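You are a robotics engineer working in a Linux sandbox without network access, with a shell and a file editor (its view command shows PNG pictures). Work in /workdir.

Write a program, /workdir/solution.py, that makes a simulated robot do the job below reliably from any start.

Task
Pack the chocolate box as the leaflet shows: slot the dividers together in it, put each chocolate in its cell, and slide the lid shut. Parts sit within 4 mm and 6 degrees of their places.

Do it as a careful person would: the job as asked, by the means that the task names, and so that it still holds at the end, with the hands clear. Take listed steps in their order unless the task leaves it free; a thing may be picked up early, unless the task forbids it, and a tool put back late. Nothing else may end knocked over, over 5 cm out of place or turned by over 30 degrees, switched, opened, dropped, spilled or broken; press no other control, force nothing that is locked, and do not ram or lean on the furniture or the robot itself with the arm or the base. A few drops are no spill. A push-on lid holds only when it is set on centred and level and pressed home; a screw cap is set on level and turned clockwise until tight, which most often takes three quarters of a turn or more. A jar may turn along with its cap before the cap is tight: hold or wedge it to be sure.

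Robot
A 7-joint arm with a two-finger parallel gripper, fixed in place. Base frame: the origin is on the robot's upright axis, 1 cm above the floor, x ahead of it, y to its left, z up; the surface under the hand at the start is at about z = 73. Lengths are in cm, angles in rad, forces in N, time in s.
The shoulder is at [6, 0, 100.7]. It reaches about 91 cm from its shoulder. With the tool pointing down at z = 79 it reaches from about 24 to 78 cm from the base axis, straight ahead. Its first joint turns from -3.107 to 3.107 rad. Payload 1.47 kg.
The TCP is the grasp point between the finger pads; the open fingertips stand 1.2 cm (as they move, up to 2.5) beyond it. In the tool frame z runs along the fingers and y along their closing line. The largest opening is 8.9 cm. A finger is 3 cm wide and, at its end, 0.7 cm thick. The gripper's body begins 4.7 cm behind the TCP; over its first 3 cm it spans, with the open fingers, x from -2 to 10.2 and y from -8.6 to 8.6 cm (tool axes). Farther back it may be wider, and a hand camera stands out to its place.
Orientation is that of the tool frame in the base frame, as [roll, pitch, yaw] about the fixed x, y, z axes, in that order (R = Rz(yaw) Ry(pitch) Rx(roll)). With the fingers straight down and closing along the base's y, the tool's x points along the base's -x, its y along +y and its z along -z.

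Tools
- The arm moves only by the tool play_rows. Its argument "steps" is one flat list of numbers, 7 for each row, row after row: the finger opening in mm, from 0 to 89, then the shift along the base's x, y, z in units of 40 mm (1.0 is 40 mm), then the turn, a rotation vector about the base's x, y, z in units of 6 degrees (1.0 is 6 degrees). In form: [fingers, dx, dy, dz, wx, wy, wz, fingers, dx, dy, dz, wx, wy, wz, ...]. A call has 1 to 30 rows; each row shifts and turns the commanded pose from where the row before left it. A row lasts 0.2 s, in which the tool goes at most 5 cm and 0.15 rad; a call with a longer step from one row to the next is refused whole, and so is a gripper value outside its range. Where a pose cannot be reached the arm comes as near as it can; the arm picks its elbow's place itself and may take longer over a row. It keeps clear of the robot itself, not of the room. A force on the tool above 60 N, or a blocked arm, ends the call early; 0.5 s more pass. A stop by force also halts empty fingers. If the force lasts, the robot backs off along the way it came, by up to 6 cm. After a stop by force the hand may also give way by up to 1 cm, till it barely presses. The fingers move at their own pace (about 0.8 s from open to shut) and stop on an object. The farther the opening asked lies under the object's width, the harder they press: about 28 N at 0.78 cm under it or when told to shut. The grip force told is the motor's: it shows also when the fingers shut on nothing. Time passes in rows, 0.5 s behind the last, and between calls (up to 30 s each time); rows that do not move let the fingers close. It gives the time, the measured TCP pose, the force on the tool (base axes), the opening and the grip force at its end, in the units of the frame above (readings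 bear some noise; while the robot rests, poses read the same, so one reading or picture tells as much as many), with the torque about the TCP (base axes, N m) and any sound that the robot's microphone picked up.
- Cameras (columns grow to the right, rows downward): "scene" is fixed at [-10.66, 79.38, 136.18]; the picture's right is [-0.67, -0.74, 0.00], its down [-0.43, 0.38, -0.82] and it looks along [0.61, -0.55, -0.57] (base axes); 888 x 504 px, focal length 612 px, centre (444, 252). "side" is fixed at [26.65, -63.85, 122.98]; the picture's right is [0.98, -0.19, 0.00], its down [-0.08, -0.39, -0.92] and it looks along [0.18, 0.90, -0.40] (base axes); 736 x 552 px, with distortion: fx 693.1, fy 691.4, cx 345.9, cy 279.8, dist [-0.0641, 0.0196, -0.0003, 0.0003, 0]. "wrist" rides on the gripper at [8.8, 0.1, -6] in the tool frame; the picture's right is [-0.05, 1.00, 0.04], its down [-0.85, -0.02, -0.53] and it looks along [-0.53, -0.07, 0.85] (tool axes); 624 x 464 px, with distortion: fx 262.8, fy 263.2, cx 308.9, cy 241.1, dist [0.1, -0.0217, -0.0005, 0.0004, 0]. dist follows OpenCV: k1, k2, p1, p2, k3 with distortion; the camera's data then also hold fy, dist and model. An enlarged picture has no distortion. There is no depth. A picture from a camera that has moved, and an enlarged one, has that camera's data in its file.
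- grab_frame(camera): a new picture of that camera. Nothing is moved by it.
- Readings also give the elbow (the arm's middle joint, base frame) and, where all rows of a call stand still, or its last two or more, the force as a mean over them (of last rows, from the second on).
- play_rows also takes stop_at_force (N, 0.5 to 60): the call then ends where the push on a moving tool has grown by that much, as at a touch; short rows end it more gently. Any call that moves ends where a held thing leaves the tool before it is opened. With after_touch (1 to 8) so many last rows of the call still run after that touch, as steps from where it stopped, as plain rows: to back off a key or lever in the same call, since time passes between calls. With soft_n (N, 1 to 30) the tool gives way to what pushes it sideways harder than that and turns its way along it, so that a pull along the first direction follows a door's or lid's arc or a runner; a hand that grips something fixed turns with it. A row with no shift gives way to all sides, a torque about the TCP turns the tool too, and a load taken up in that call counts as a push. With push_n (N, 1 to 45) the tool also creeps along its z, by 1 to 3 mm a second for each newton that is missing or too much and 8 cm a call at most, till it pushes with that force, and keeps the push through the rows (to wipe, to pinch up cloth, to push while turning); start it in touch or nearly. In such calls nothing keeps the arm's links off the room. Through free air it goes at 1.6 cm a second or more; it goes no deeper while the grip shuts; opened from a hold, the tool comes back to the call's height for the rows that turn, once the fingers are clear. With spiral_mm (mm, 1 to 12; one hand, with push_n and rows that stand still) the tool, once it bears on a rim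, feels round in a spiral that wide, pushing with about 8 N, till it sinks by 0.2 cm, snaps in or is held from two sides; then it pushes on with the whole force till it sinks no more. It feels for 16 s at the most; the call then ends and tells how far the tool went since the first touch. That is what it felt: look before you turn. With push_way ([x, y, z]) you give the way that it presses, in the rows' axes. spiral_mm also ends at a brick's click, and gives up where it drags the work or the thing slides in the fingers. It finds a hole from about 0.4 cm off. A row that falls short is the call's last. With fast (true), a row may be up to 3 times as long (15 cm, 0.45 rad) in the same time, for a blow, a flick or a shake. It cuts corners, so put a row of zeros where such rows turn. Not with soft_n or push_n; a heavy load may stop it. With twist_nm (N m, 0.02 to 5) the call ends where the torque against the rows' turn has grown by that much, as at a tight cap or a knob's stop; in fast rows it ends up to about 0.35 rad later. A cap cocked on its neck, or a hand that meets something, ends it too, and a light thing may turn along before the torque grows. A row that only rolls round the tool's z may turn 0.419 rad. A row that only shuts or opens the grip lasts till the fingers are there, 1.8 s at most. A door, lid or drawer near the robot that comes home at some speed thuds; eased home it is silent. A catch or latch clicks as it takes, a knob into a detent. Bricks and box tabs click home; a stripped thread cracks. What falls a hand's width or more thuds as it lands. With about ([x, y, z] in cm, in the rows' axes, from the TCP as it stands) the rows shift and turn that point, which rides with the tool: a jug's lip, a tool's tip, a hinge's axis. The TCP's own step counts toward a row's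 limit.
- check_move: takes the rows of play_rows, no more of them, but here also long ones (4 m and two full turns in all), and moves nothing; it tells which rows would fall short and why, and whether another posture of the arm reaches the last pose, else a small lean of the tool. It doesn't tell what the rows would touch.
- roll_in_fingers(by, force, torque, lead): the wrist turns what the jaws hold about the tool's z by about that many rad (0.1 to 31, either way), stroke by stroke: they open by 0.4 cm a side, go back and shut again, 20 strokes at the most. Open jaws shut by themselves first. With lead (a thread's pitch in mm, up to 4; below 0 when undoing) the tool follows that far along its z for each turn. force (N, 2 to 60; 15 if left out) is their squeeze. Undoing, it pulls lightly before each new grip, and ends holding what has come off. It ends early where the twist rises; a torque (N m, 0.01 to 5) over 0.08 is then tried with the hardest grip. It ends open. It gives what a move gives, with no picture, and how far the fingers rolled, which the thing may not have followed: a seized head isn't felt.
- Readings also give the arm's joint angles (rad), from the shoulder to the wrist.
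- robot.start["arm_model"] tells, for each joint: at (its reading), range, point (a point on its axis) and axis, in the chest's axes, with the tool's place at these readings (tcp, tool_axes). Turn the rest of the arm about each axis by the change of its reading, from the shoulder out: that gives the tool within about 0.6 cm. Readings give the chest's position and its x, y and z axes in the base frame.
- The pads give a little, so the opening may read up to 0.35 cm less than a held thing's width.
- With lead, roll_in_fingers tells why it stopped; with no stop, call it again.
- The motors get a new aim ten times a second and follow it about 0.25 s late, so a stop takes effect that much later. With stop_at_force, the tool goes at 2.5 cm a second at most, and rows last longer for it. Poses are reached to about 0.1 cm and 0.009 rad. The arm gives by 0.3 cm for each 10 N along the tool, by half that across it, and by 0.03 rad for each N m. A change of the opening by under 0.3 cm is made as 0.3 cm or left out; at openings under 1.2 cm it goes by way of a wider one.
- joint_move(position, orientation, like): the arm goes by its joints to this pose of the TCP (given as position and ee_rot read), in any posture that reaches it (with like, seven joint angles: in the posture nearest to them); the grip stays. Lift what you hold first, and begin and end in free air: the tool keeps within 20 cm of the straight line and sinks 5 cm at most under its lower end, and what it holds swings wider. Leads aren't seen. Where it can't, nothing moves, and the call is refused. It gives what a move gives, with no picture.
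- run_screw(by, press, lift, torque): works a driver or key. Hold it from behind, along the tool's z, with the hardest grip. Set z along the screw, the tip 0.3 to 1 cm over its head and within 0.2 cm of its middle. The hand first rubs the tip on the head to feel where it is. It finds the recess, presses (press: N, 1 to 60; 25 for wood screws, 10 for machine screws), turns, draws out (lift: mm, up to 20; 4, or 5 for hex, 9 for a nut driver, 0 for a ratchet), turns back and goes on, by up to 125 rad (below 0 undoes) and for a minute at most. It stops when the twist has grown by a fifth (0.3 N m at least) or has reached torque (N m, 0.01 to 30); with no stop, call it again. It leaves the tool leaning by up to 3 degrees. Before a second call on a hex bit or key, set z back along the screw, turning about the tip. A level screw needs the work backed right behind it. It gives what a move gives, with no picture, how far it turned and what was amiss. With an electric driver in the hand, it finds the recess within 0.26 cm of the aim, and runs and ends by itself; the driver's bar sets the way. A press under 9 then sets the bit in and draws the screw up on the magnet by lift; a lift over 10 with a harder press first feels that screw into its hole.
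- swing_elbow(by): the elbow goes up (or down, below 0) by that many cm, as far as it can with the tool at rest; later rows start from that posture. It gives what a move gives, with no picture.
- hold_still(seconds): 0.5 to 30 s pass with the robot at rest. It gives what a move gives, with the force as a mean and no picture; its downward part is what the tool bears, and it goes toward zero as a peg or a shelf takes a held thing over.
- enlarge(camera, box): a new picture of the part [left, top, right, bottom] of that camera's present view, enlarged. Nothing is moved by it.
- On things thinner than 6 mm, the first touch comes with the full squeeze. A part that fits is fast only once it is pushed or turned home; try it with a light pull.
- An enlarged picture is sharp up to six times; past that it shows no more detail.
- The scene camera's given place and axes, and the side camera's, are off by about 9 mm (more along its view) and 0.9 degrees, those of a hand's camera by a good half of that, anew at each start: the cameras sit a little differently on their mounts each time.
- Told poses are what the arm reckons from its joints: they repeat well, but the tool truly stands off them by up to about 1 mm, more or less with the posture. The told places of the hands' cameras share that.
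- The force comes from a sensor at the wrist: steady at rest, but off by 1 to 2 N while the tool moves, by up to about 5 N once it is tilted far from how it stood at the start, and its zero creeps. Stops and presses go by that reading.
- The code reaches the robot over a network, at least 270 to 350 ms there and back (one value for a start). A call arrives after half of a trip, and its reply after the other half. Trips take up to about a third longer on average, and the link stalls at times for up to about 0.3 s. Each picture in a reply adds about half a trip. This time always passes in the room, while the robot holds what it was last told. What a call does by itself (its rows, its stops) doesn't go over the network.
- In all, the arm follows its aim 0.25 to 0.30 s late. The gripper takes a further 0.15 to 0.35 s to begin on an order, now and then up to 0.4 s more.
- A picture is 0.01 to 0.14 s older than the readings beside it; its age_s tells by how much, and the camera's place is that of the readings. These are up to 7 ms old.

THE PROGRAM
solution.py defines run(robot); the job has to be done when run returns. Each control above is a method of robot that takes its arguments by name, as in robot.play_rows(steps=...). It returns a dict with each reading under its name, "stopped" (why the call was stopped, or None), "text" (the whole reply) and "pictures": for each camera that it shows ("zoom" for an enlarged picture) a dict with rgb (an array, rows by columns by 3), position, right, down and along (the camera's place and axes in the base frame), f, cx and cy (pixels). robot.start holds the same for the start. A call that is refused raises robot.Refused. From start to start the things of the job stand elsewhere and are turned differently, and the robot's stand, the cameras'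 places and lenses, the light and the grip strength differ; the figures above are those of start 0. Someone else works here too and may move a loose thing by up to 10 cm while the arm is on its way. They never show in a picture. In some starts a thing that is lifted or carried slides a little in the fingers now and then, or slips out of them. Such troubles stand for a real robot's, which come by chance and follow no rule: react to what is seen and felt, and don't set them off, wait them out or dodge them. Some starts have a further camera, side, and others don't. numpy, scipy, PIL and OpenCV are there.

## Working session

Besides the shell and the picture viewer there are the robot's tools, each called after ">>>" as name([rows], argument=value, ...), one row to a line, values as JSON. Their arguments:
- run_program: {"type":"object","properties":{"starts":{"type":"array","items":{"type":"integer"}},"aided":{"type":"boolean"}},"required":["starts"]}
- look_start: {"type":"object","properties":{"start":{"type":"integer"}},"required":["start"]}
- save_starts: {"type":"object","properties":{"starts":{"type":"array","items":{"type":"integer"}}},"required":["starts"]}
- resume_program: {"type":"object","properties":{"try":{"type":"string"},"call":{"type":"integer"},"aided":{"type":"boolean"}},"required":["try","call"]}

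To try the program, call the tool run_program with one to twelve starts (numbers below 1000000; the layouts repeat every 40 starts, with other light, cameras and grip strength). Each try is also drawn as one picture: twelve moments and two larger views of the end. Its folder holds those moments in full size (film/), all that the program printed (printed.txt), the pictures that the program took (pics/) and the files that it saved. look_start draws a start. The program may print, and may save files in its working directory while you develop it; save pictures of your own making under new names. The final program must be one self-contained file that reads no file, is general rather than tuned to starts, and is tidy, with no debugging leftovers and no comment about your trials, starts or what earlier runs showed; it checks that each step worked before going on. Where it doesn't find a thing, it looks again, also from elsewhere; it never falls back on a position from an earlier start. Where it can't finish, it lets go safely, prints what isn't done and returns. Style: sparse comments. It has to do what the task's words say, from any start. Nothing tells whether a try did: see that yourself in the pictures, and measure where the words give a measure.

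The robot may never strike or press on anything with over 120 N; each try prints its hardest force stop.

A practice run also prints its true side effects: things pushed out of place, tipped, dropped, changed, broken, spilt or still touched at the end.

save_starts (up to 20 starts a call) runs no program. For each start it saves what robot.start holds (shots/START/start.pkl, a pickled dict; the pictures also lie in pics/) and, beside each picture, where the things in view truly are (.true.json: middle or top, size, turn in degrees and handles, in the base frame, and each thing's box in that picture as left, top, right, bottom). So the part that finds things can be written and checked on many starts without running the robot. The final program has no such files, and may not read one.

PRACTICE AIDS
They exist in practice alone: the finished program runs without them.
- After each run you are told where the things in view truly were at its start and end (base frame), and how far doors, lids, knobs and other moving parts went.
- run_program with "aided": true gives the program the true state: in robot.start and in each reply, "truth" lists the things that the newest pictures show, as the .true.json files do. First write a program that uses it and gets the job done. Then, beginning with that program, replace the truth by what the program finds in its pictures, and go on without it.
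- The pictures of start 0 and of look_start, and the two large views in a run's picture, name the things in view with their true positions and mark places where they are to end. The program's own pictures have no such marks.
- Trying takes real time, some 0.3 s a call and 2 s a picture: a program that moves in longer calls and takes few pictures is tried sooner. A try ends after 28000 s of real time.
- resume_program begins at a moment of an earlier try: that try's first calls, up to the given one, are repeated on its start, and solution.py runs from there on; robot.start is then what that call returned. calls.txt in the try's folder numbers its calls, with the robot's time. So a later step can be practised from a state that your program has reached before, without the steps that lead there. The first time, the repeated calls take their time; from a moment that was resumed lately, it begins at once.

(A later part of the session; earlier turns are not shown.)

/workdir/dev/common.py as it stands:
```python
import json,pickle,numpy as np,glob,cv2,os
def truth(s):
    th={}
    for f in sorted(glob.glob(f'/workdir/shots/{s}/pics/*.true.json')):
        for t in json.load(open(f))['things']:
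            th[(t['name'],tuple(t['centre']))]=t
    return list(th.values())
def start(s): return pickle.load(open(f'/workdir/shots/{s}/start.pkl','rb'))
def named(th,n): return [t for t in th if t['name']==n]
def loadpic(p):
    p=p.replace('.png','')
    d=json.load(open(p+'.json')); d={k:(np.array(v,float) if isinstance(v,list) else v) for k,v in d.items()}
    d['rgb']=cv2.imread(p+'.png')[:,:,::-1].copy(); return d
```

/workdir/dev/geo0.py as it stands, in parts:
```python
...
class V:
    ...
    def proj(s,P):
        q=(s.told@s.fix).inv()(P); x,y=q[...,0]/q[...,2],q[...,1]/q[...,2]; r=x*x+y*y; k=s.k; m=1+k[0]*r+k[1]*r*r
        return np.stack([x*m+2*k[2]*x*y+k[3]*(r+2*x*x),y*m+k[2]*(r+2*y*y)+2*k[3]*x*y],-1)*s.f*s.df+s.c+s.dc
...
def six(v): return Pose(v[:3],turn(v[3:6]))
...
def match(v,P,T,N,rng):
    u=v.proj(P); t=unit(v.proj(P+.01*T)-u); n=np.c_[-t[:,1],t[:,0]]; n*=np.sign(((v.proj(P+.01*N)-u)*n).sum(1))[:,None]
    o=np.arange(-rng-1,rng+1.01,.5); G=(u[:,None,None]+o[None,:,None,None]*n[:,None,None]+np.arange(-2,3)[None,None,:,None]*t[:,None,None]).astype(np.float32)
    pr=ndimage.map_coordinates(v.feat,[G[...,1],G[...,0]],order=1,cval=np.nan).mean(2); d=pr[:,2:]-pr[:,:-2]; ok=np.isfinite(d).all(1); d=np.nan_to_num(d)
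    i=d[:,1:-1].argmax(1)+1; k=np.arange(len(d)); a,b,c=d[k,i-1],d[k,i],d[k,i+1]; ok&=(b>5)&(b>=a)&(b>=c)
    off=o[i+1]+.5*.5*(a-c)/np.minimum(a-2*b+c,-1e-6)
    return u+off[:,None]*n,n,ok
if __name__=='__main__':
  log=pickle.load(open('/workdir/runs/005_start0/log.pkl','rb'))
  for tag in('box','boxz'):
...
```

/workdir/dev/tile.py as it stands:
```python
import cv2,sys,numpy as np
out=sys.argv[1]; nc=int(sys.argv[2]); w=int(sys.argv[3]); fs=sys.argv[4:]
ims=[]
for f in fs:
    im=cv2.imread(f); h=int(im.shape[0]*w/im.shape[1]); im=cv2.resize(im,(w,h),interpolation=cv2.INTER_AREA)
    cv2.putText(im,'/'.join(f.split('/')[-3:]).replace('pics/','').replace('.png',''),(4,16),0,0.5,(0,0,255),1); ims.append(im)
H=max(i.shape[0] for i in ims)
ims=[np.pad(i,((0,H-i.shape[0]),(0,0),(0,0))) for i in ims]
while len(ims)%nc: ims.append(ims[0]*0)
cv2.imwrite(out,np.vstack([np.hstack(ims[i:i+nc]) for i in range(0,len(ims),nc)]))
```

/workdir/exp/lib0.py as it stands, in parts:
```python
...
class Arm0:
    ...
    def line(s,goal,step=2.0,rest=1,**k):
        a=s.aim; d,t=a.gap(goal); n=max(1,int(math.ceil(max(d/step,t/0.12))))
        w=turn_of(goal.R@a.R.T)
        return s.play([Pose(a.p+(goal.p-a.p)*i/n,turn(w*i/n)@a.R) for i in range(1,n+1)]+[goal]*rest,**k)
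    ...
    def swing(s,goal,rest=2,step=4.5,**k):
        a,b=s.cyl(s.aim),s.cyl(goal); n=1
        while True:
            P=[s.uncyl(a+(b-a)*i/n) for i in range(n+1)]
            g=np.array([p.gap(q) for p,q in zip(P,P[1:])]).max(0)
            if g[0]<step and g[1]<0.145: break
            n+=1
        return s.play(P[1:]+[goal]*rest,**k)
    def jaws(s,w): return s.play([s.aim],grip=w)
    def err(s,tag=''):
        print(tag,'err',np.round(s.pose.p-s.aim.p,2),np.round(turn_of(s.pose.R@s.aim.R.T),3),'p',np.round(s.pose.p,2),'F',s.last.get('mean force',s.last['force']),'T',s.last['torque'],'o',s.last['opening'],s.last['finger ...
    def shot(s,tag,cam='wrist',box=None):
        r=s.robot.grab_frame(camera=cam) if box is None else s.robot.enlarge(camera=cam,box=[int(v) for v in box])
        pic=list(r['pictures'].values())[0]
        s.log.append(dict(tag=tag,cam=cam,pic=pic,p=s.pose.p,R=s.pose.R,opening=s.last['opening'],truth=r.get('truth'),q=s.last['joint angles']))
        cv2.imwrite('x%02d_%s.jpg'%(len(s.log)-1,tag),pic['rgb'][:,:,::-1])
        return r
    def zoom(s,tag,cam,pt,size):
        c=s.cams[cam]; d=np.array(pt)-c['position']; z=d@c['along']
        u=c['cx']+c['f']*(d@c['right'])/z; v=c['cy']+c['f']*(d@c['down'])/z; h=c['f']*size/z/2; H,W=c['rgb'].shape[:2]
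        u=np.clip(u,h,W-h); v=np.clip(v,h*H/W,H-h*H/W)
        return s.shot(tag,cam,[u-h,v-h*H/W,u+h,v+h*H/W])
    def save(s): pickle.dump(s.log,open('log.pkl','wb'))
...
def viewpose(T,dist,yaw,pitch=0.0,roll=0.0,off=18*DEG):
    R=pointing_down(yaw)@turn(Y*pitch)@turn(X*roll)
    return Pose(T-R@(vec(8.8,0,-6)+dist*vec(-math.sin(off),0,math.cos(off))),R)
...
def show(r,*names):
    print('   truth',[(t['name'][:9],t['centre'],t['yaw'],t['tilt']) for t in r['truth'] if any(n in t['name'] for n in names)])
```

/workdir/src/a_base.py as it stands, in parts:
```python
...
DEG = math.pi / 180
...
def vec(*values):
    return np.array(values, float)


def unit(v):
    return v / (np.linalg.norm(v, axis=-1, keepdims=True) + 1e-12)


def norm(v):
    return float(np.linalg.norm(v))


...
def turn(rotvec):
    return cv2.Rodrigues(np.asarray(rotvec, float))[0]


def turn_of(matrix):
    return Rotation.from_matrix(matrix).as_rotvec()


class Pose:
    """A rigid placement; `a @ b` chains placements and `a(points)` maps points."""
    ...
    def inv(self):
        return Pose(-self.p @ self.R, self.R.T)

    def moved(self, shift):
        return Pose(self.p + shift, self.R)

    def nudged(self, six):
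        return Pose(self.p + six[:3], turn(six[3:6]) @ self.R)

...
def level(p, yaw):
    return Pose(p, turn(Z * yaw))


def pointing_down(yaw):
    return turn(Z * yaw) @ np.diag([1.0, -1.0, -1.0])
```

View /workdir/viz/m.png

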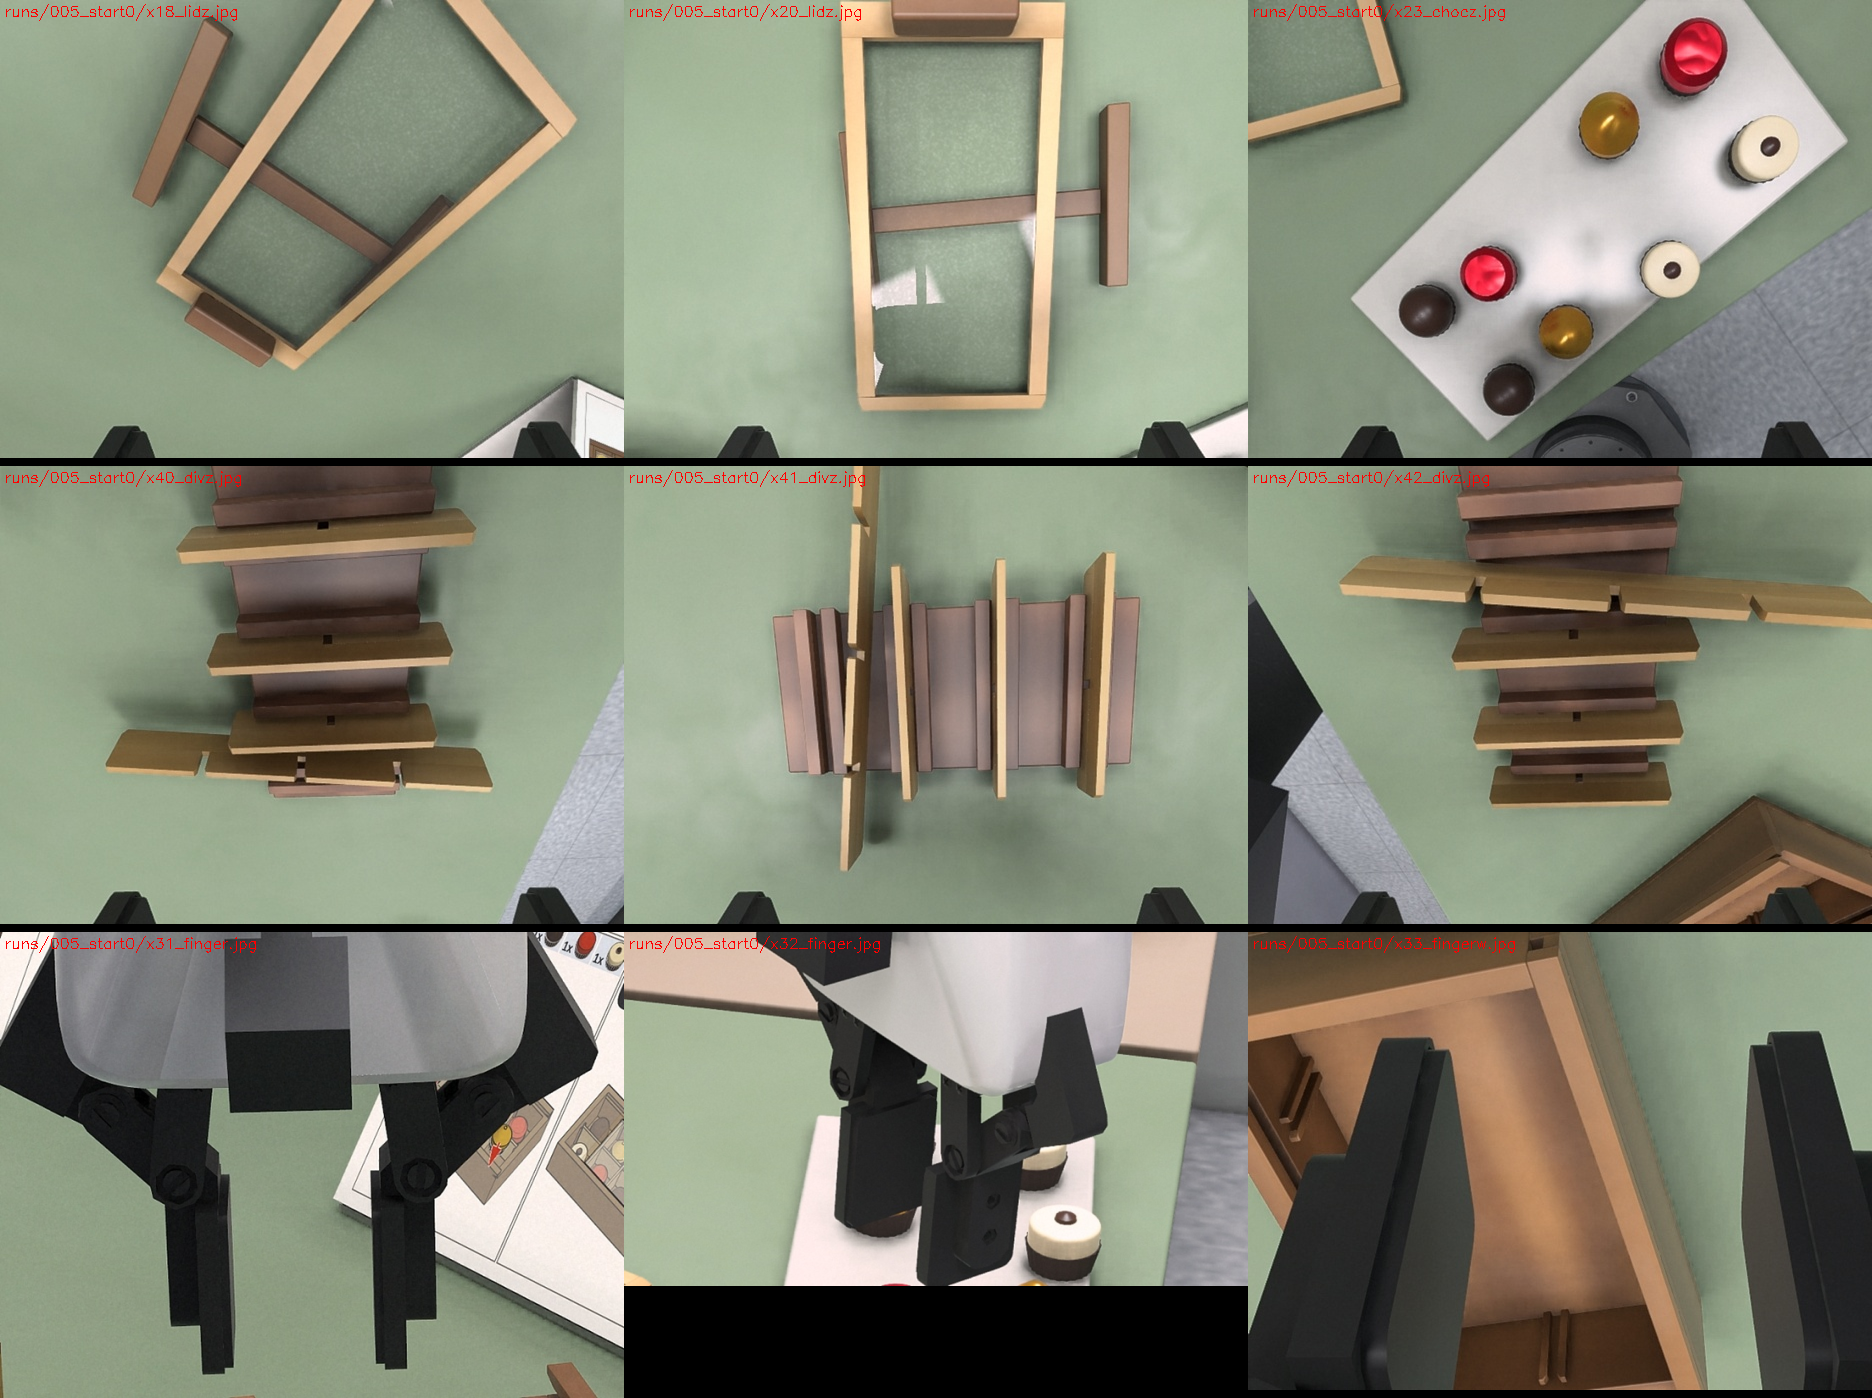

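```bash
cd /workdir; cat > dev/geo1.py <<'E'
from geo0 import *
def ortho(v,o,ax,ay,xr,yr,ppc,gain=1.0,grid=0.5):
    xs=np.arange(xr[0],xr[1],1/ppc); ys=np.arange(yr[1],yr[0],-1/ppc)
    P=np.array(o)+xs[None,:,None]*np.array(ax)+ys[:,None,None]*np.array(ay); uv=v.proj(P).astype(np.float32)
    im=cv2.remap(v.rgb[:,:,::-1],uv[...,0],uv[...,1],cv2.INTER_CUBIC); im=np.clip(im*float(gain),0,255).astype(np.uint8); ov=im.copy()
    for x in np.arange(np.ceil(xr[0]/grid)*grid,xr[1],grid):
        u=int(round((x-xr[0])*ppc)); cv2.line(ov,(u,0),(u,9999),(255,255,0)); cv2.putText(im,'%g'%round(x,2),(u+1,12),0,.4,(0,0,255)); cv2.putText(ov,'%g'%round(x,2),(u+1,12),0,.4,(0,0,255))
    for y in np.arange(np.ceil(yr[0]/grid)*grid,yr[1],grid):
        u=int(round((yr[1]-y)*ppc)); cv2.line(ov,(0,u),(9999,u),(255,255,0)); cv2.putText(im,'%g'%round(y,2),(0,u-2),0,.4,(0,0,255)); cv2.putText(ov,'%g'%round(y,2),(0,u-2),0,.4,(0,0,255))
    return cv2.addWeighted(im,.7,ov,.3,0)
def sheet(ims,nc,out='/workdir/viz/m.png'):
    rows=[]
    for i in range(0,len(ims),nc):
        H=max(m.shape[0] for m in ims[i:i+nc]); rows.append(np.hstack([np.pad(m,((0,H-m.shape[0]+4),(0,4),(0,0))) for m in ims[i:i+nc]]))
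    W=max(r.shape[1] for r in rows); cv2.imwrite(out,np.vstack([np.pad(r,((0,0),(0,W-r.shape[1]),(0,0))) for r in rows]))
if __name__=='__main__':
    log=pickle.load(open('/workdir/runs/005_start0/log.pkl','rb')); x=np.load('/workdir/dev/x_boxz.npy'); ims=[]
    for i in (27,33,39):
        l=log[i]; v=V(l['pic']); v.fix=six(x[:6]); T=Pose(l['p'],l['R']); h=l['opening']/2+1.6
        ims.append(ortho(v,T([1.5,0,0]),T.R[:,1],T.R[:,2],(-h,h),(-0.5,3),80,2))
    l=log[33]; v=V(l['pic']); v.fix=six(x[:6]); T=Pose(l['p'],l['R'])
    ims.append(ortho(v,T([0,-l['opening']/2,0]),T.R[:,0],T.R[:,2],(-2.5,2.5),(-1,3),100,2))
    v=V(log[32]['pic']); ims.append(ortho(v,T([0,l['opening']/2+.7,0]),T.R[:,0],T.R[:,2],(-3.5,3.5),(-2.5,4.5),90,4))
    v=V(log[31]['pic']); ims.append(ortho(v,T([1.5,0,0]),T.R[:,1],T.R[:,2],(-4.5,4.5),(-2.5,4.5),90,3))
    sheet(ims,3)
E
python3 dev/geo1.py
```

```text
(no output)
```

View /workdir/viz/m.png

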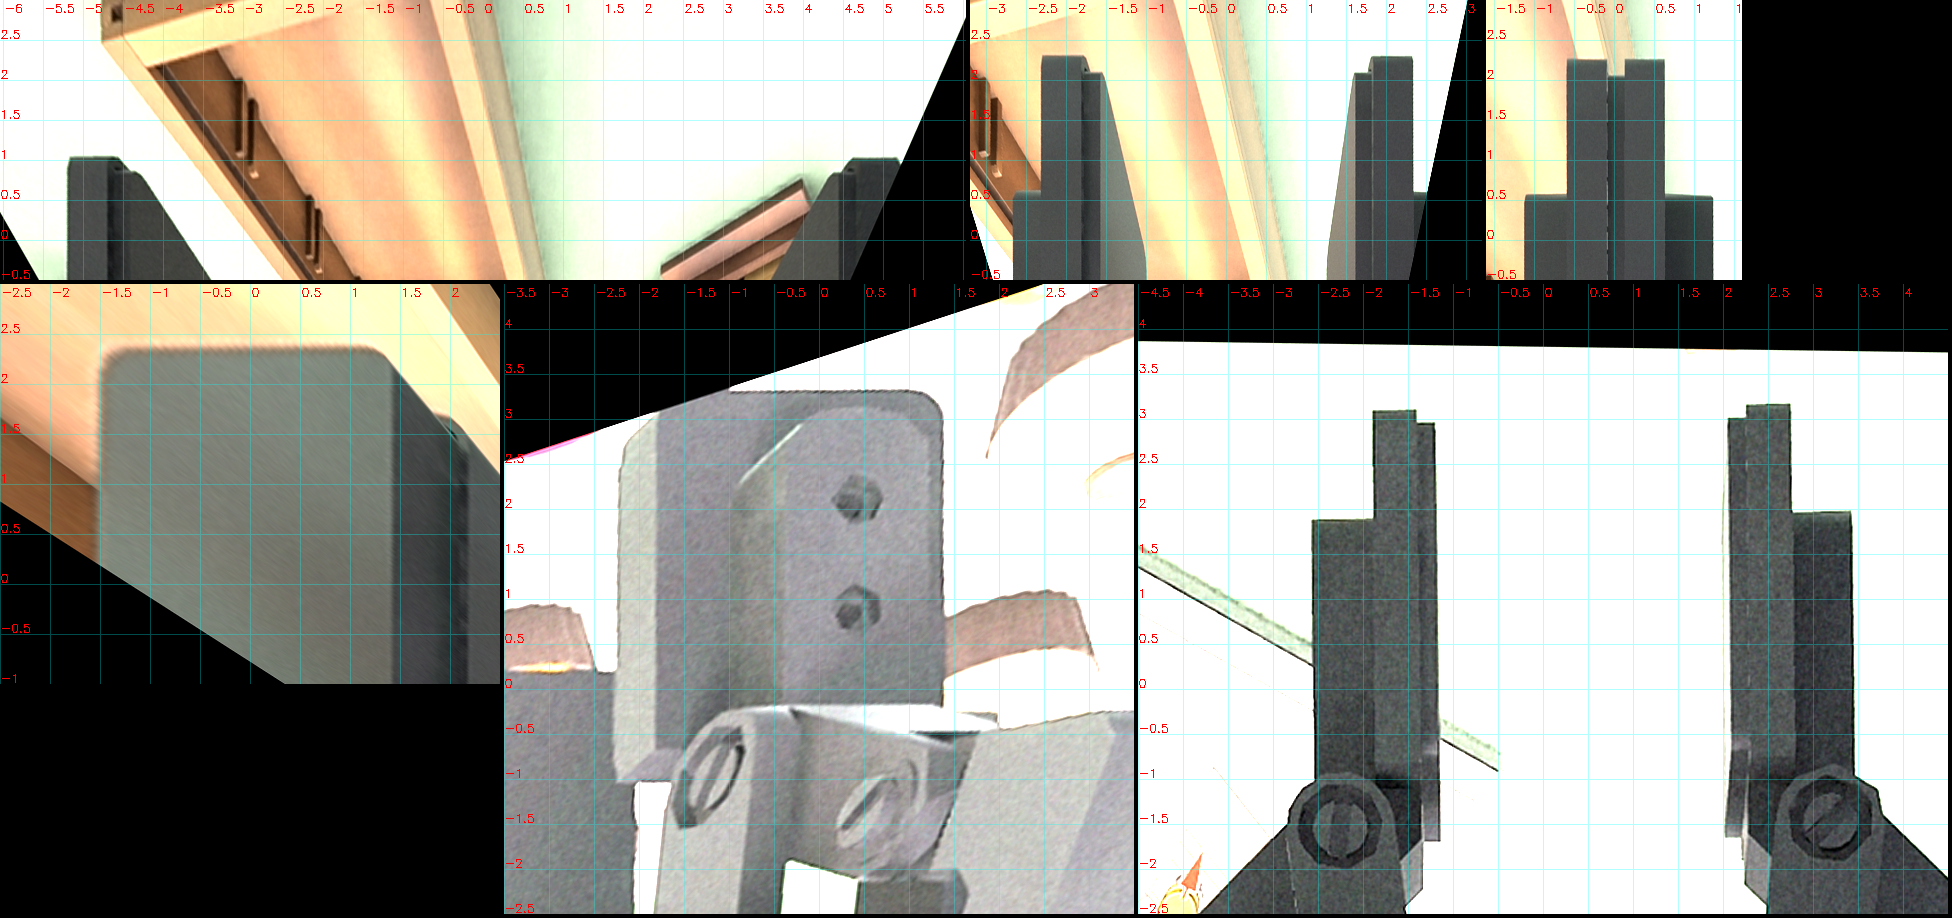

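```bash
cd /workdir; cat >> exp/lib0.py <<'E'
FIX0=Pose([0.5035,0.3691,0.0855],turn([0.0063,-0.0084,0.0041]))
def wzoom(a,tag,pt,size):
    c=a.cams['wrist']; st=a.robot.start
    cam=a.pose@Pose(st['position'],Rotation.from_euler('xyz',st['ee_rot']).as_matrix()).inv()@Pose(c['position'],np.c_[c['right'],c['down'],c['along']])@FIX0
    d=cam.inv()(pt); u=c['cx']+c['f']*d[0]/d[2]; v=c['cy']+c['f']*d[1]/d[2]; h=c['f']*size/d[2]/2; H,W=c['rgb'].shape[:2]
    h=min(h,W/2); u=np.clip(u,h,W-h); v=np.clip(v,h*H/W,H-h*H/W)
    return a.shot(tag,'wrist',[u-h,v-h*H/W,u+h,v+h*H/W])
E
cat > exp/e2.py <<'E'

def run(robot):
    a=Arm0(robot); a.cams=robot.start['pictures']; th=robot.start['truth']; s=0.9934
    B=level([47.56,33.32,73.0],1.6023)
    def low(T,dist,yaw,pitch):
        g=viewpose(T,dist,yaw,pitch*DEG,0,off=45*DEG); a.line(Pose([*a.aim.p[:2],90],a.aim.R),step=4); a.swing(Pose([*g.p[:2],90],g.R)); a.line(g,rest=2,step=4); print(g.p)
    low(B([9.8,0,4]),20,B.yaw,-28); wzoom(a,'mouthL',B([9.7,4.9,4]),5); wzoom(a,'mouthR',B([9.7,-4.9,4]),5)
    low(B([7,-4.6,3]),15,B.yaw+90*DEG,-8); wzoom(a,'mouthS',B([9,-4.6,4]),4); wzoom(a,'rib',B([4.6,-4.6,2]),5)
    low(vec(51,1,75),20,-20*DEG,-25); wzoom(a,'choc',vec(51,1,75),18)
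    low(vec(61,13,75),14,-79*DEG,-15); wzoom(a,'lidtip',vec(61.7,8.3,74.5),5)
    a.line(a.aim.moved(Z*10),step=4)
    D=[t for t in th if 'divider' in t['name'] and 'block' not in t['name']]
    for i,t in enumerate(D):
        yaw=t['yaw']*DEG+(0 if i==0 else math.pi)
        depth=1.0 if i else 1.2
        off=0 if i else -2.28
        G=Pose([off,0,2.44-depth],pointing_down(0))@Pose([0,0.06,0])
        g=level([*t['centre'][:2],76.38],yaw)@G
        a.swing(g.moved(Z*8),grip=1.3); a.line(g.moved(Z*2),step=3); a.err('above'); e=a.pose.p-a.aim.p
        a.shot('pre'); a.line(g.moved(-e),step=0.5,stop_at_force=5); a.err('down'); a.jaws(0); a.err('shut')
        a.line(g.moved(Z*3),step=1); a.line(g.moved(Z*8),step=3); a.err('up'); a.shot('held')
        h=B@level([0 if i==0 else (i-2)*4.6*s,0,3.2*s],0 if i==0 else -90*DEG)@G
        a.swing(h.moved(Z*8)); a.line(h.moved(Z*5)); a.err('over'); e=a.pose.p-a.aim.p; w=turn_of(a.pose.R@a.aim.R.T)
        h=h.nudged(np.r_[-e,-w]); a.shot('over'); show(a.zoom('over','scene',h.p+Z*2,30),'divider','box')
        a.line(h.moved(Z*(-0.3 if i==0 else 1.15)),step=0.3,stop_at_force=4); a.err('in'); print('left',a.pose.p-h.p)
        show(a.zoom('in','scene',h.p,30),'divider','box')
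        a.jaws(1.3); a.err('open'); a.line(h.moved(Z*8),step=3); show(a.zoom('out','scene',B.p+Z*3,26),'divider','box')
    a.save()
E
cat src/a_base.py exp/lib0.py exp/e2.py > solution.py
```

```text
(no output)
```

>>> run_program(starts=[0], aided=true)

```text
start 0: the program ran to its end; ended at 128 s after 87 calls; force stops 0; side effects: none; picture: runs/006_start0/film.png
truly, at the start (base frame, cm): chocolate box middle [47.6, 33.3, 75.4], turned 92.0 degrees; long divider middle [27.9, 48.8, 75.0], turned 26.0 degrees; short divider middle [27.7, 46.5, 75.0], turned -147.0 degrees; short divider middle [29.8, 43.3, 75.0], turned -147.0 degrees; short divider middle [31.8, 40.1, 75.0], turned -147.0 degrees; dark chocolate truffle middle [46.1, 3.8, 74.9], turned 101.0 degrees; gold foil praline middle [49.3, 0.5, 75.1], turned -51.0 degrees; white chocolate praline middle [52.4, -5.0, 74.7], turned -31.0 degrees; red foil praline middle [52.6, 4.4, 74.8], turned 17.0 degrees; white chocolate praline middle [57.8, -9.4, 74.7], turned 179.0 degrees; red foil praline middle [62.0, -6.0, 74.8], turned -158.0 degrees; dark chocolate truffle middle [50.7, 8.0, 74.9], turned -112.0 degrees; gold foil praline middle [59.4, -2.1, 75.1], turned -102.0 degrees; sliding lid middle [69.9, 14.8, 75.0], turned 11.0 degrees; divider block middle [28.7, 44.9, 73.8], turned -57.0 degrees
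truly, at the end (base frame, cm): chocolate box middle [47.7, 33.5, 75.4], turned 93.0 degrees; long divider middle [47.7, 33.9, 76.5], turned 93.0 degrees; short divider middle [47.9, 28.8, 77.4], turned -179.0 degrees; short divider middle [48.9, 30.5, 76.7], turned 173.0 degrees; short divider middle [47.5, 37.8, 78.7], turned -178.0 degrees; dark chocolate truffle middle [46.1, 3.8, 74.9], turned 101.0 degrees; gold foil praline middle [49.3, 0.5, 75.1], turned -51.0 degrees; white chocolate praline middle [52.4, -5.0, 74.7], turned -31.0 degrees; red foil praline middle [52.6, 4.4, 74.8], turned 17.0 degrees; white chocolate praline middle [57.8, -9.4, 74.7], turned 179.0 degrees; red foil praline middle [62.0, -6.0, 74.8], turned -158.0 degrees; dark chocolate truffle middle [50.7, 8.0, 74.9], turned -112.0 degrees; gold foil praline middle [59.4, -2.1, 75.1], turned -102.0 degrees; sliding lid middle [69.9, 14.8, 75.0], turned 11.0 degrees; divider block middle [28.8, 44.8, 73.8], turned -57.0 degrees; chocolate box leaflet middle [65.7, 56.0, 85.3], turned -68.0 degrees
 172.0, 90), ('short div', [31.8, 40.1, 75.0], -147.0, 0), ('divider b', [28.7, 44.9, 73.8], -57.0, 0), ('chocolate', [65.7, 56.0, 85.3], -68.0, 0)]
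above err [-0.01 -0.02 -0.01] [-0.004  0.002  0.005] p [31.82 40.03 79.81] F [0.1, -0.1, 0.0] T [0.02, 0.0, -0.01] o 1.28 0.0 q -0.225 0.34 {}
down err [-0.03 -0.04 -0.01] [-0.004  0.002  0.005] p [31.82 40.03 77.82] F [-0.1, -0.1, 0.1] T [0.03, -0.02, 0.0] o 1.28 0.1 q -0.257 0.307 {}
shut err [-0.03 -0.04  0.  ] [-0.004  0.002  0.005] p [31.82 40.03 77.83] F [0.0, -0.08, 0.1] T [0.03, -0.01, 0.0] o 0.29 24.8 q -0.257 0.307 {}
up err [ 0.06 -0.06  0.02] [-0.004  0.002  0.005] p [31.89 39.99 85.84] F [0.0, -0.1, 0.0] T [0.02, -0.01, -0.01] o 0.29 25.2 q -0.276 0.368 {}
over err [-0.01 -0.05 -0.07] [-0.002  0.002  0.003] p [47.41 37.78 82.55] F [-0.1, -0.1, 0.0] T [0.02, -0.02, 0.0] o 0.29 24.9 q -0.389 0.543 {}
   truth [('chocolate', [47.8, 33.4, 75.4], 92.0, 0), ('long divi', [47.8, 34.0, 76.5], 93.0, 11), ('short div', [48.0, 28.8, 77.4], -179.0, 5), ('short div', [48.9, 30.5, 76.7], 172.0, 90), ('short div', [47.5, 37.8, 79.8], -178.0, 0), ('divider b', [28.8, 44.8, 73.8], -57.0, 0), ('chocolate', [65.7, 56.0, 85.3], -68.0, 0)]
STOP time: 123.3 stopped in row 7: the force on the tool changed by as much as was asked; the commanded pose now lies on the row's line, as far along as the tool got [47.45 37.77 81.46] [0.0, 0.0, 0.4]
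in err [0. 0. 0.] [0. 0. 0.] p [47.45 37.77 81.46] F [0.0, 0.0, 0.4] T [0.01, -0.02, -0.01] o 0.29 24.8 q -0.38 0.536 {'stopped in row 7': "the force on the tool changed by as much as was asked; the commanded pose now lies on the row's line, as far along as the tool got"}
left [ 0.02409345 -0.10480464  3.77224   ]
   truth [('chocolate', [47.7, 33.5, 75.4], 93.0, 0), ('long divi', [47.7, 33.9, 76.5], 93.0, 11), ('short div', [47.9, 28.8, 77.4], -179.0, 5), ('short div', [48.9, 30.5, 76.7], 173.0, 91), ('short div', [47.5, 37.8, 78.7], -178.0, 0), ('divider b', [28.8, 44.8, 73.8], -57.0, 0), ('chocolate', [65.7, 56.0, 85.3], -68.0, 0)]
open err [0.01 0.01 0.01] [0. 0. 0.] p [47.46 37.78 81.47] F [-0.02, -0.04, 0.0] T [0.01, -0.01, 0.0] o 1.28 0.0 q -0.38 0.536 {}
   truth [('chocolate', [47.7, 33.5, 75.4], 93.0, 0), ('long divi', [47.7, 33.9, 76.5], 93.0, 11), ('short div', [47.9, 28.8, 77.4], -179.0, 5), ('short div', [48.9, 30.5, 76.7], 173.0, 90), ('short div', [47.5, 37.8, 78.7], -178.0, 11), ('divider b', [28.8, 44.8, 73.8], -57.0, 0), ('chocolate', [65.7, 56.0, 85.3], -68.0, 0)]
```

```bash
cd /workdir; R=runs/006_start0; head -34 $R/printed.txt | cut -c1-190; ls $R | grep jpg | tr '\n' ' '; python3 dev/tile.py viz/m.png 3 624 $R/x0[0-58]*.jpg $R/x1[01]*.jpg
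```

```text
[46.9823394  51.65022696 81.68109829]
[49.50829904 40.38487401 80.31034022]
[58.78313035 -1.83282778 80.12159685]
[61.39522155 10.9667614  78.48205264]
above err [-3.24 -2.25 -0.1 ] [ 0.012 -0.055  0.161] p [22.64 45.5  79.52] F [0.2, 0.0, 0.1] T [0.01, 0.04, 0.0] o 1.28 0.0 q -0.279 0.574 {}
STOP time: 43.7 stopped in row 9: the force on the tool changed by as much as was asked; the commanded pose now lies on the row's line, as far along as the tool got [25.3  47.44 78.11] [0.1,
down err [0. 0. 0.] [0. 0. 0.] p [25.3  47.44 78.11] F [0.1, 0.2, 0.1] T [-0.01, 0.01, -0.01] o 1.28 0.1 q -0.26 0.515 {'stopped in row 9': "the force on the tool changed by as much as was a
shut err [-0.01 -0.03 -0.11] [0. 0. 0.] p [25.29 47.41 78.  ] F [0.05, -0.08, 0.9] T [0.04, 0.02, 0.0] o 0.32 25.3 q -0.258 0.513 {}
up err [-0.01 -0.03 -0.08] [-0.001 -0.     0.002] p [25.87 47.72 85.54] F [0.2, -0.1, 0.0] T [0.03, 0.03, 0.0] o 0.32 25.0 q -0.283 0.642 {}
over err [-0.   -0.03 -0.1 ] [-0.002  0.    -0.003] p [47.69 31.01 82.32] F [0.0, -0.2, 0.1] T [0.03, 0.0, -0.01] o 0.29 24.8 q -0.281 -1.058 {}
   truth [('chocolate', [47.6, 33.3, 75.4], 92.0, 0), ('long divi', [47.6, 34.1, 79.2], 92.0, 3), ('short div', [28.0, 46.7, 75.0], -147.0, 0), ('short div', [29.8, 43.3, 75.0], -147.0, 0), 
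STOP time: 56.2 stopped in row 5: the force on the tool changed by as much as was asked; the commanded pose now lies on the row's line, as far along as the tool got [47.8  30.95 81.63] [0.0,
in err [0. 0. 0.] [0. 0. 0.] p [47.8  30.95 81.63] F [0.0, 0.1, 0.9] T [0.15, 0.02, 0.02] o 0.29 25.3 q -0.272 -1.072 {'stopped in row 5': "the force on the tool changed by as much as was as
left [ 0.10642656 -0.12604249  4.11224   ]
   truth [('chocolate', [47.6, 33.4, 75.4], 92.0, 0), ('long divi', [47.7, 34.1, 78.5], 92.0, 3), ('short div', [28.0, 46.7, 75.0], -147.0, 0), ('short div', [29.8, 43.3, 75.0], -147.0, 0), 
open err [-0.09  0.   -0.08] [-0.008  0.005 -0.001] p [47.71 30.95 81.55] F [0.07, -0.06, 0.3] T [0.03, 0.0, 0.0] o 1.28 0.0 q -0.272 -1.068 {}
   truth [('chocolate', [47.6, 33.4, 75.4], 92.0, 0), ('long divi', [47.5, 33.9, 76.5], 91.0, 11), ('short div', [28.0, 46.7, 75.0], -147.0, 0), ('short div', [29.8, 43.3, 75.0], -147.0, 0),
above err [-0.1  -0.04 -0.07] [-0.002  0.01  -0.002] p [27.63 46.41 79.75] F [0.0, 0.0, 0.0] T [0.01, 0.0, -0.01] o 1.28 0.0 q -0.241 0.449 {}
down err [-0.1   0.03 -0.02] [-0.002  0.01  -0.002] p [27.74 46.52 77.87] F [0.0, -0.1, 0.2] T [0.04, 0.01, 0.0] o 1.28 0.1 q -0.227 0.438 {}
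shut err [-0.11  0.02 -0.01] [-0.002  0.01  -0.002] p [27.73 46.51 77.88] F [0.1, -0.22, 0.18] T [0.05, 0.02, -0.01] o 0.29 24.3 q -0.227 0.438 {}
up err [-0.07  0.06  0.03] [-0.002  0.01   0.   ] p [27.66 46.51 85.85] F [0.1, -0.1, 0.1] T [0.03, 0.01, 0.0] o 0.29 24.9 q -0.244 0.487 {}
over err [-0.11 -0.   -0.05] [0.003 0.009 0.001] p [47.6  28.69 82.57] F [0.1, -0.3, 0.2] T [0.05, 0.01, 0.0] o 0.29 25.0 q -0.471 0.403 {}
   truth [('chocolate', [47.6, 33.4, 75.4], 92.0, 0), ('long divi', [47.5, 33.9, 76.5], 91.0, 11), ('short div', [48.0, 28.8, 79.7], -178.0, 0), ('short div', [29.8, 43.3, 75.0], -147.0, 0),
STOP time: 79.2 stopped in row 5: the force on the tool changed by as much as was asked; the commanded pose now lies on the row's line, as far along as the tool got [47.69 28.8  81.92] [0.4,
in err [0. 0. 0.] [0. 0. 0.] p [47.69 28.8  81.92] F [0.4, -0.3, 0.5] T [0.05, 0.05, 0.01] o 0.29 25.0 q -0.464 0.4 {'stopped in row 5': "the force on the tool changed by as much as was aske
left [-0.12165308  0.10468555  4.25224   ]
   truth [('chocolate', [47.8, 33.4, 75.4], 92.0, 0), ('long divi', [47.7, 34.0, 76.5], 92.0, 11), ('short div', [48.1, 28.8, 79.0], -178.0, 1), ('short div', [29.8, 43.3, 75.0], -147.0, 0),
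open err [-0.06 -0.09 -0.01] [-0.007  0.005  0.   ] p [47.63 28.71 81.91] F [0.0, -0.08, 0.07] T [0.02, 0.01, -0.02] o 1.28 0.0 q -0.464 0.403 {}
   truth [('chocolate', [47.8, 33.4, 75.4], 92.0, 0), ('long divi', [47.8, 34.0, 76.5], 92.0, 11), ('short div', [48.0, 28.8, 77.4], -179.0, 5), ('short div', [29.8, 43.3, 75.0], -147.0, 0),
above err [-0.01 -0.1   0.03] [-0.009  0.002 -0.002] p [29.82 43.15 79.85] F [0.1, -0.2, -0.1] T [0.04, 0.02, -0.01] o 1.28 0.1 q -0.257 0.4 {}
down err [-0.03 -0.05 -0.03] [-0.008  0.001 -0.002] p [29.82 43.3  77.76] F [0.0, -0.1, 0.0] T [0.02, 0.01, 0.0] o 1.28 0.1 q -0.239 0.389 {}
shut err [-0.03 -0.04 -0.02] [-0.008  0.001 -0.002] p [29.82 43.31 77.77] F [0.05, -0.09, 0.07] T [0.02, 0.03, 0.0] o 0.29 24.4 q -0.239 0.387 {}
up err [-0.04  0.01  0.02] [-0.008  0.001 -0.002] p [29.79 43.26 85.84] F [0.0, 0.0, 0.0] T [0.03, 0.0, -0.01] o 0.29 25.2 q -0.258 0.442 {}
over err [-0.03 -0.04 -0.06] [-0.002  0.003 -0.004] p [47.53 33.22 82.56] F [0.3, -0.2, 0.0] T [0.05, 0.04, -0.01] o 0.29 24.3 q -0.428 0.485 {}
x00_mouthL.jpg x01_mouthR.jpg x02_mouthS.jpg x03_rib.jpg x04_choc.jpg x05_lidtip.jpg x06_pre.jpg x07_held.jpg x08_over.jpg x09_over.jpg x10_in.jpg x11_out.jpg x12_pre.jpg x13_held.jpg x14_over.jpg x15_over.jpg x16_in.jpg x17_out.jpg x18_pre.jpg x19_held.jpg x20_over.jpg x21_over.jpg x22_in.jpg x23_out.jpg x24_pre.jpg x25_held.jpg x26_over.jpg x27_over.jpg x28_in.jpg x29_out.jpg 
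```

View /workdir/viz/m.png

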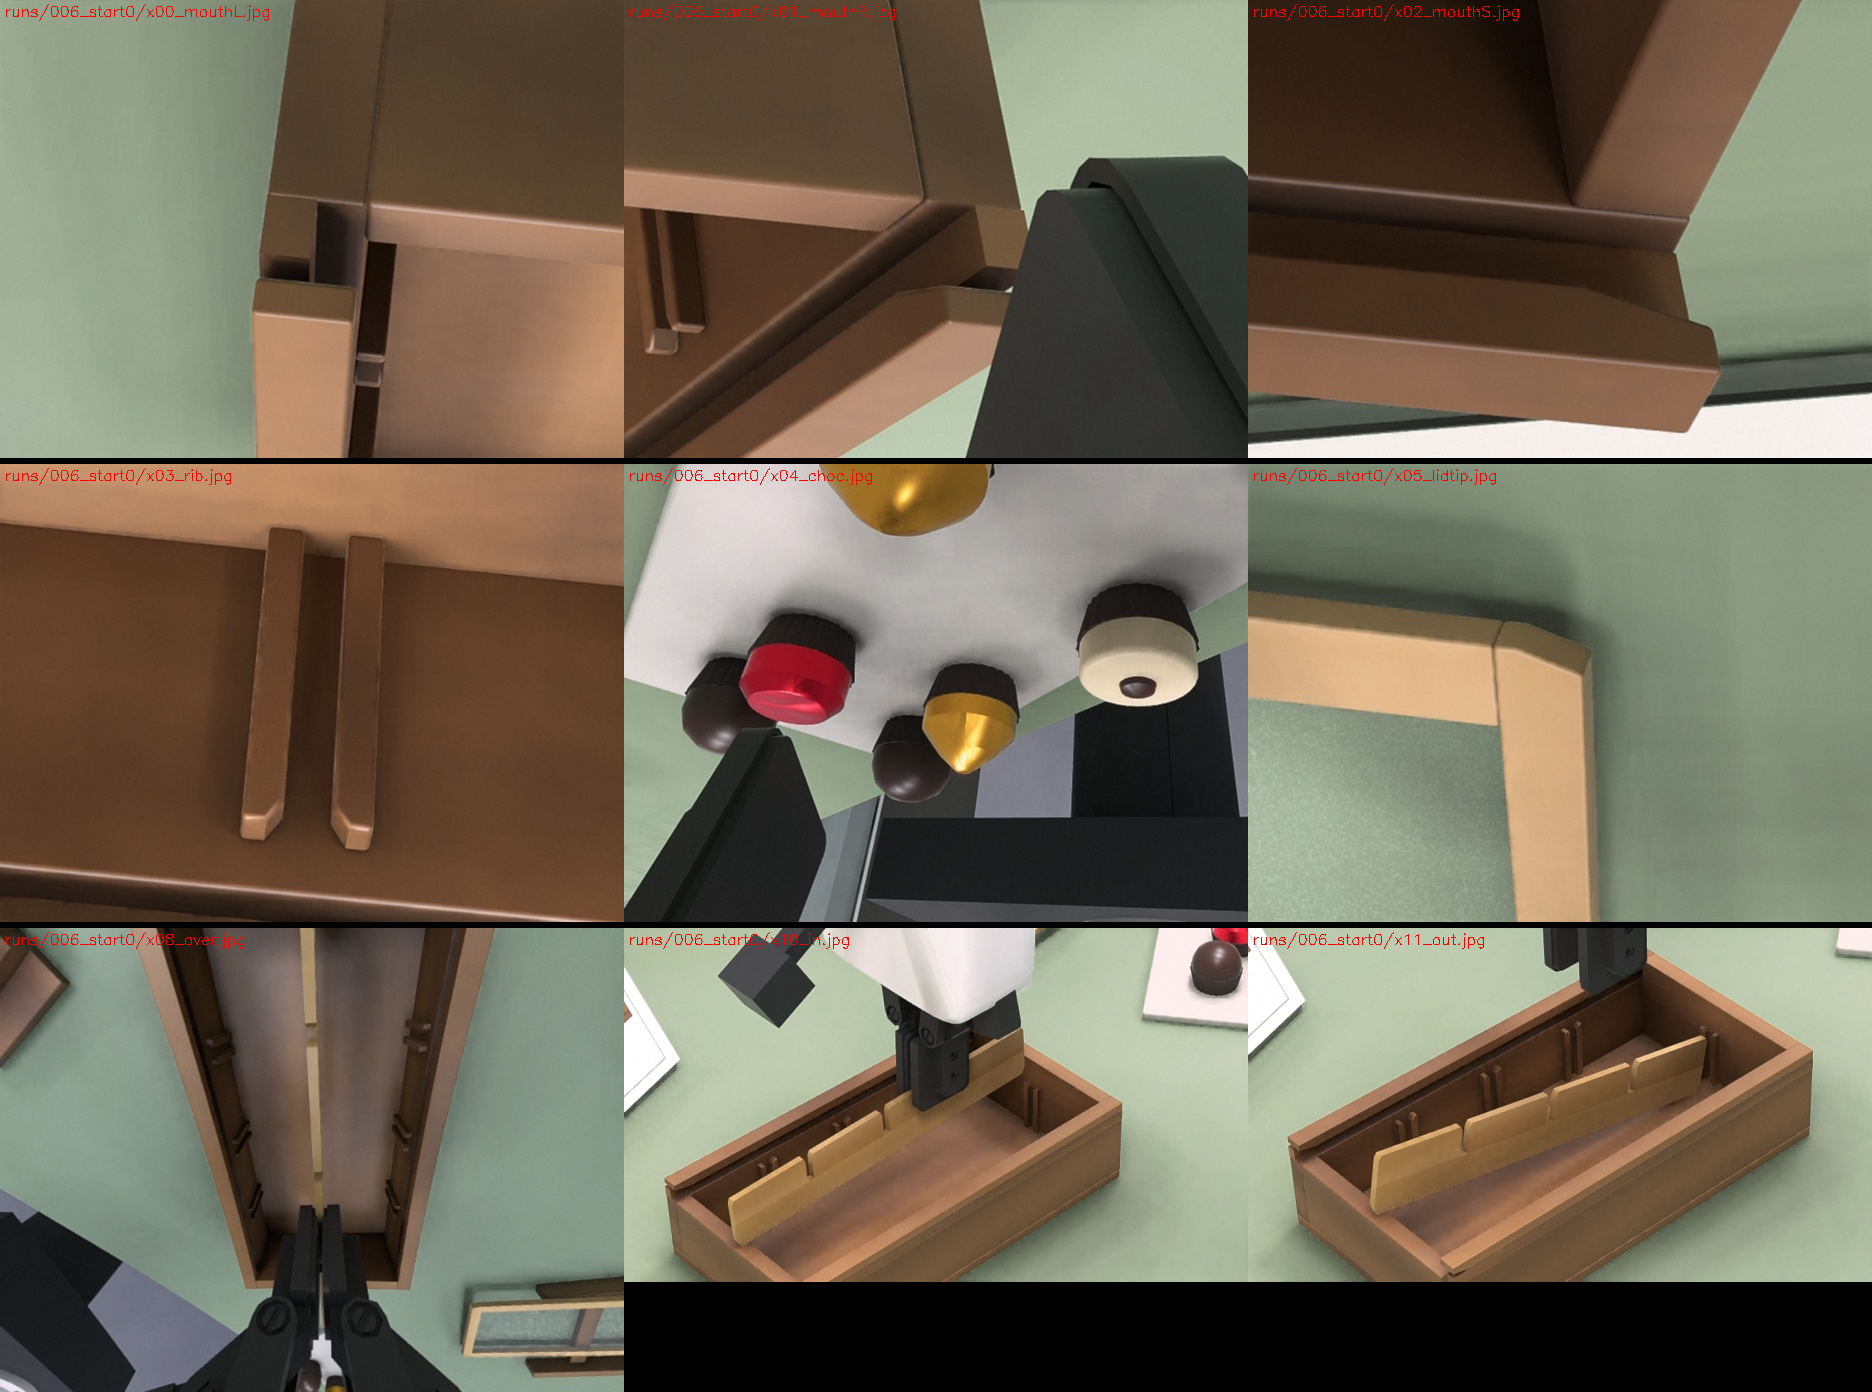

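```bash
cd /workdir; cat > dev/geo2.py <<'E'
from geo1 import *
log=pickle.load(open('/workdir/runs/006_start0/log.pkl','rb')); x=np.load('/workdir/dev/x_boxz.npy'); ims=[]; s=.9934
B=Pose(x[6:9],turn([x[9],x[10],0])@turn(Z*x[11])); B=Pose(B.p,B.R*s)
def gv(l):
    v=V(l['pic']); v.fix=six(x[:6]); return v
bx,by,bz=B.R.T
ims.append(ortho(gv(log[0]),B([9.8,0,0]),by,bz,(4,6),(3,5.1),200,1.5,.2))
ims.append(ortho(gv(log[2]),B([0,-4.6,0]),bx,bz,(8,10.2),(3,5.1),200,1.5,.2))
ims.append(ortho(gv(log[3]),B([0,-4.35,0]),bx,bz,(3.6,5.6),(0,4.2),150,1.5,.2))
ims.append(ortho(gv(log[3]),B([0,-4.6,0]),bx,bz,(3.6,5.6),(0,4.2),150,1.5,.2))
v=V(loadpic('/workdir/runs/003_start0/pics/011_zoom.png'))
v=gv(log[4])
for c in([49.3,0.5],[52.4,-5],[52.6,4.4],[46.1,3.8]):
    c=vec(*c,73.6); d=c-v.told.p; print('elev',np.degrees(np.arctan2(-d[2]-1.3,norm(d[:2])))); ims.append(ortho(v,c,unit(np.cross(d,Z))*s,Z*s,(-1.8,1.8),(-1,3.4),125,1.5,.25))
sheet(ims,4)
# lid fit
log=pickle.load(open('/workdir/runs/005_start0/log.pkl','rb')); vs=[gv(l) for l in log if l['tag']=='lidz']
def ledges(g):
    L,W,w,w0,w1=g; a,b=L/2,W/2;E=[]
    for k in(1,-1): E+=[((-a+1,k*b,0),(a,k*b,0),(0,-k,0)),((-a+1,k*(b-w),0),(a-2,k*(b-w),0),(0,k,0)),((a,k*3.5,0),(a,k*b,0),(-1,0,0)),((a-w1,k*3.3,0),(a-w1,k*(b-w),0),(1,0,0))]
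    E+=[((-a,-b+.5,-.08),(-a,b-.5,-.08),(1,0,0)),((-a+w0,-b+1,0),(-a+w0,b-1,0),(-1,0,0))]
    t=np.linspace(.04,.96,25)[:,None]
    return np.vstack([np.array(p)*(1-t)+np.array(q)*t for p,q,n in E])*s,np.vstack([np.tile(unit(np.subtract(q,p)),(25,1)) for p,q,n in E]),np.vstack([np.tile(n,(25,1)) for p,q,n in E])
y=np.r_[69.9,14.8,74.35,5*DEG,0,11*DEG,18.75,9.78,.85,.85,1.4]; y0=y.copy()
def state(y):
    Lp=Pose(y[:3],turn(Z*y[5])@turn([y[3],y[4],0])); P,T,N=ledges(y[6:]); return Lp(P),T@Lp.R.T,N@Lp.R.T
for rng in(10,6,4,2,2):
    M=[match(v,*state(y),rng) for v in vs]
    r=least_squares(lambda y:np.concatenate([((v.proj(state(y)[0])-m)*n).sum(1)[ok] for v,(m,n,ok) in zip(vs,M)]),y,loss='cauchy',f_scale=rng/5); y=r.x
print(y.round(3),np.median(abs(r.fun)))
Lp=Pose(y[:3],turn(Z*y[5])@turn([y[3],y[4],0])*s); lx,ly,lz=Lp.R.T
for v in vs: print(Pose(Lp.p,Lp.R/s).inv()(v.told.p))
l6=pickle.load(open('/workdir/runs/006_start0/log.pkl','rb'))
ims+=[ortho(vs[0],Lp([0,0,0]),lx,ly,(6.5,11),(-5.2,5.2),70,1.2),ortho(vs[0],Lp([0,0,1.6]),lx,ly,(6.5,11),(-5.2,5.2),70,1.2),ortho(vs[3],Lp([0,0,1.6]),lx,ly,(6.5,11),(-5.2,5.2),70,1.2),np.vstack([ortho(gv(l6[5]),Lp([0,-4.89,0]),lx,lz,(-9.8,-7.8),(-.9,.6),200,1,.2),ortho(gv(l6[5]),Lp([0,0,0]),lx,ly,(-9.8,-7.8),(-5.4,-3.4),200,1,.2)])]
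sheet(ims,4)
E
python3 dev/geo2.py
```

```text
elev 23.162167569616944
elev 29.517554206777262
elev 24.23842403746852
elev 19.02458665231523
[6.9838e+01 1.4815e+01 7.4348e+01 8.5000e-02 1.0000e-02 1.8800e-01
 1.8817e+01 9.7890e+00 8.9600e-01 7.6700e-01 1.4080e+00] 0.12885151084695354
[-7.06621316 -4.84253077 18.76026515]
[ 2.30477353 -4.08696815 20.15229015]
[-0.80880014  1.74124591 20.56153329]
[-0.53473978 10.89664628 17.40979807]
```

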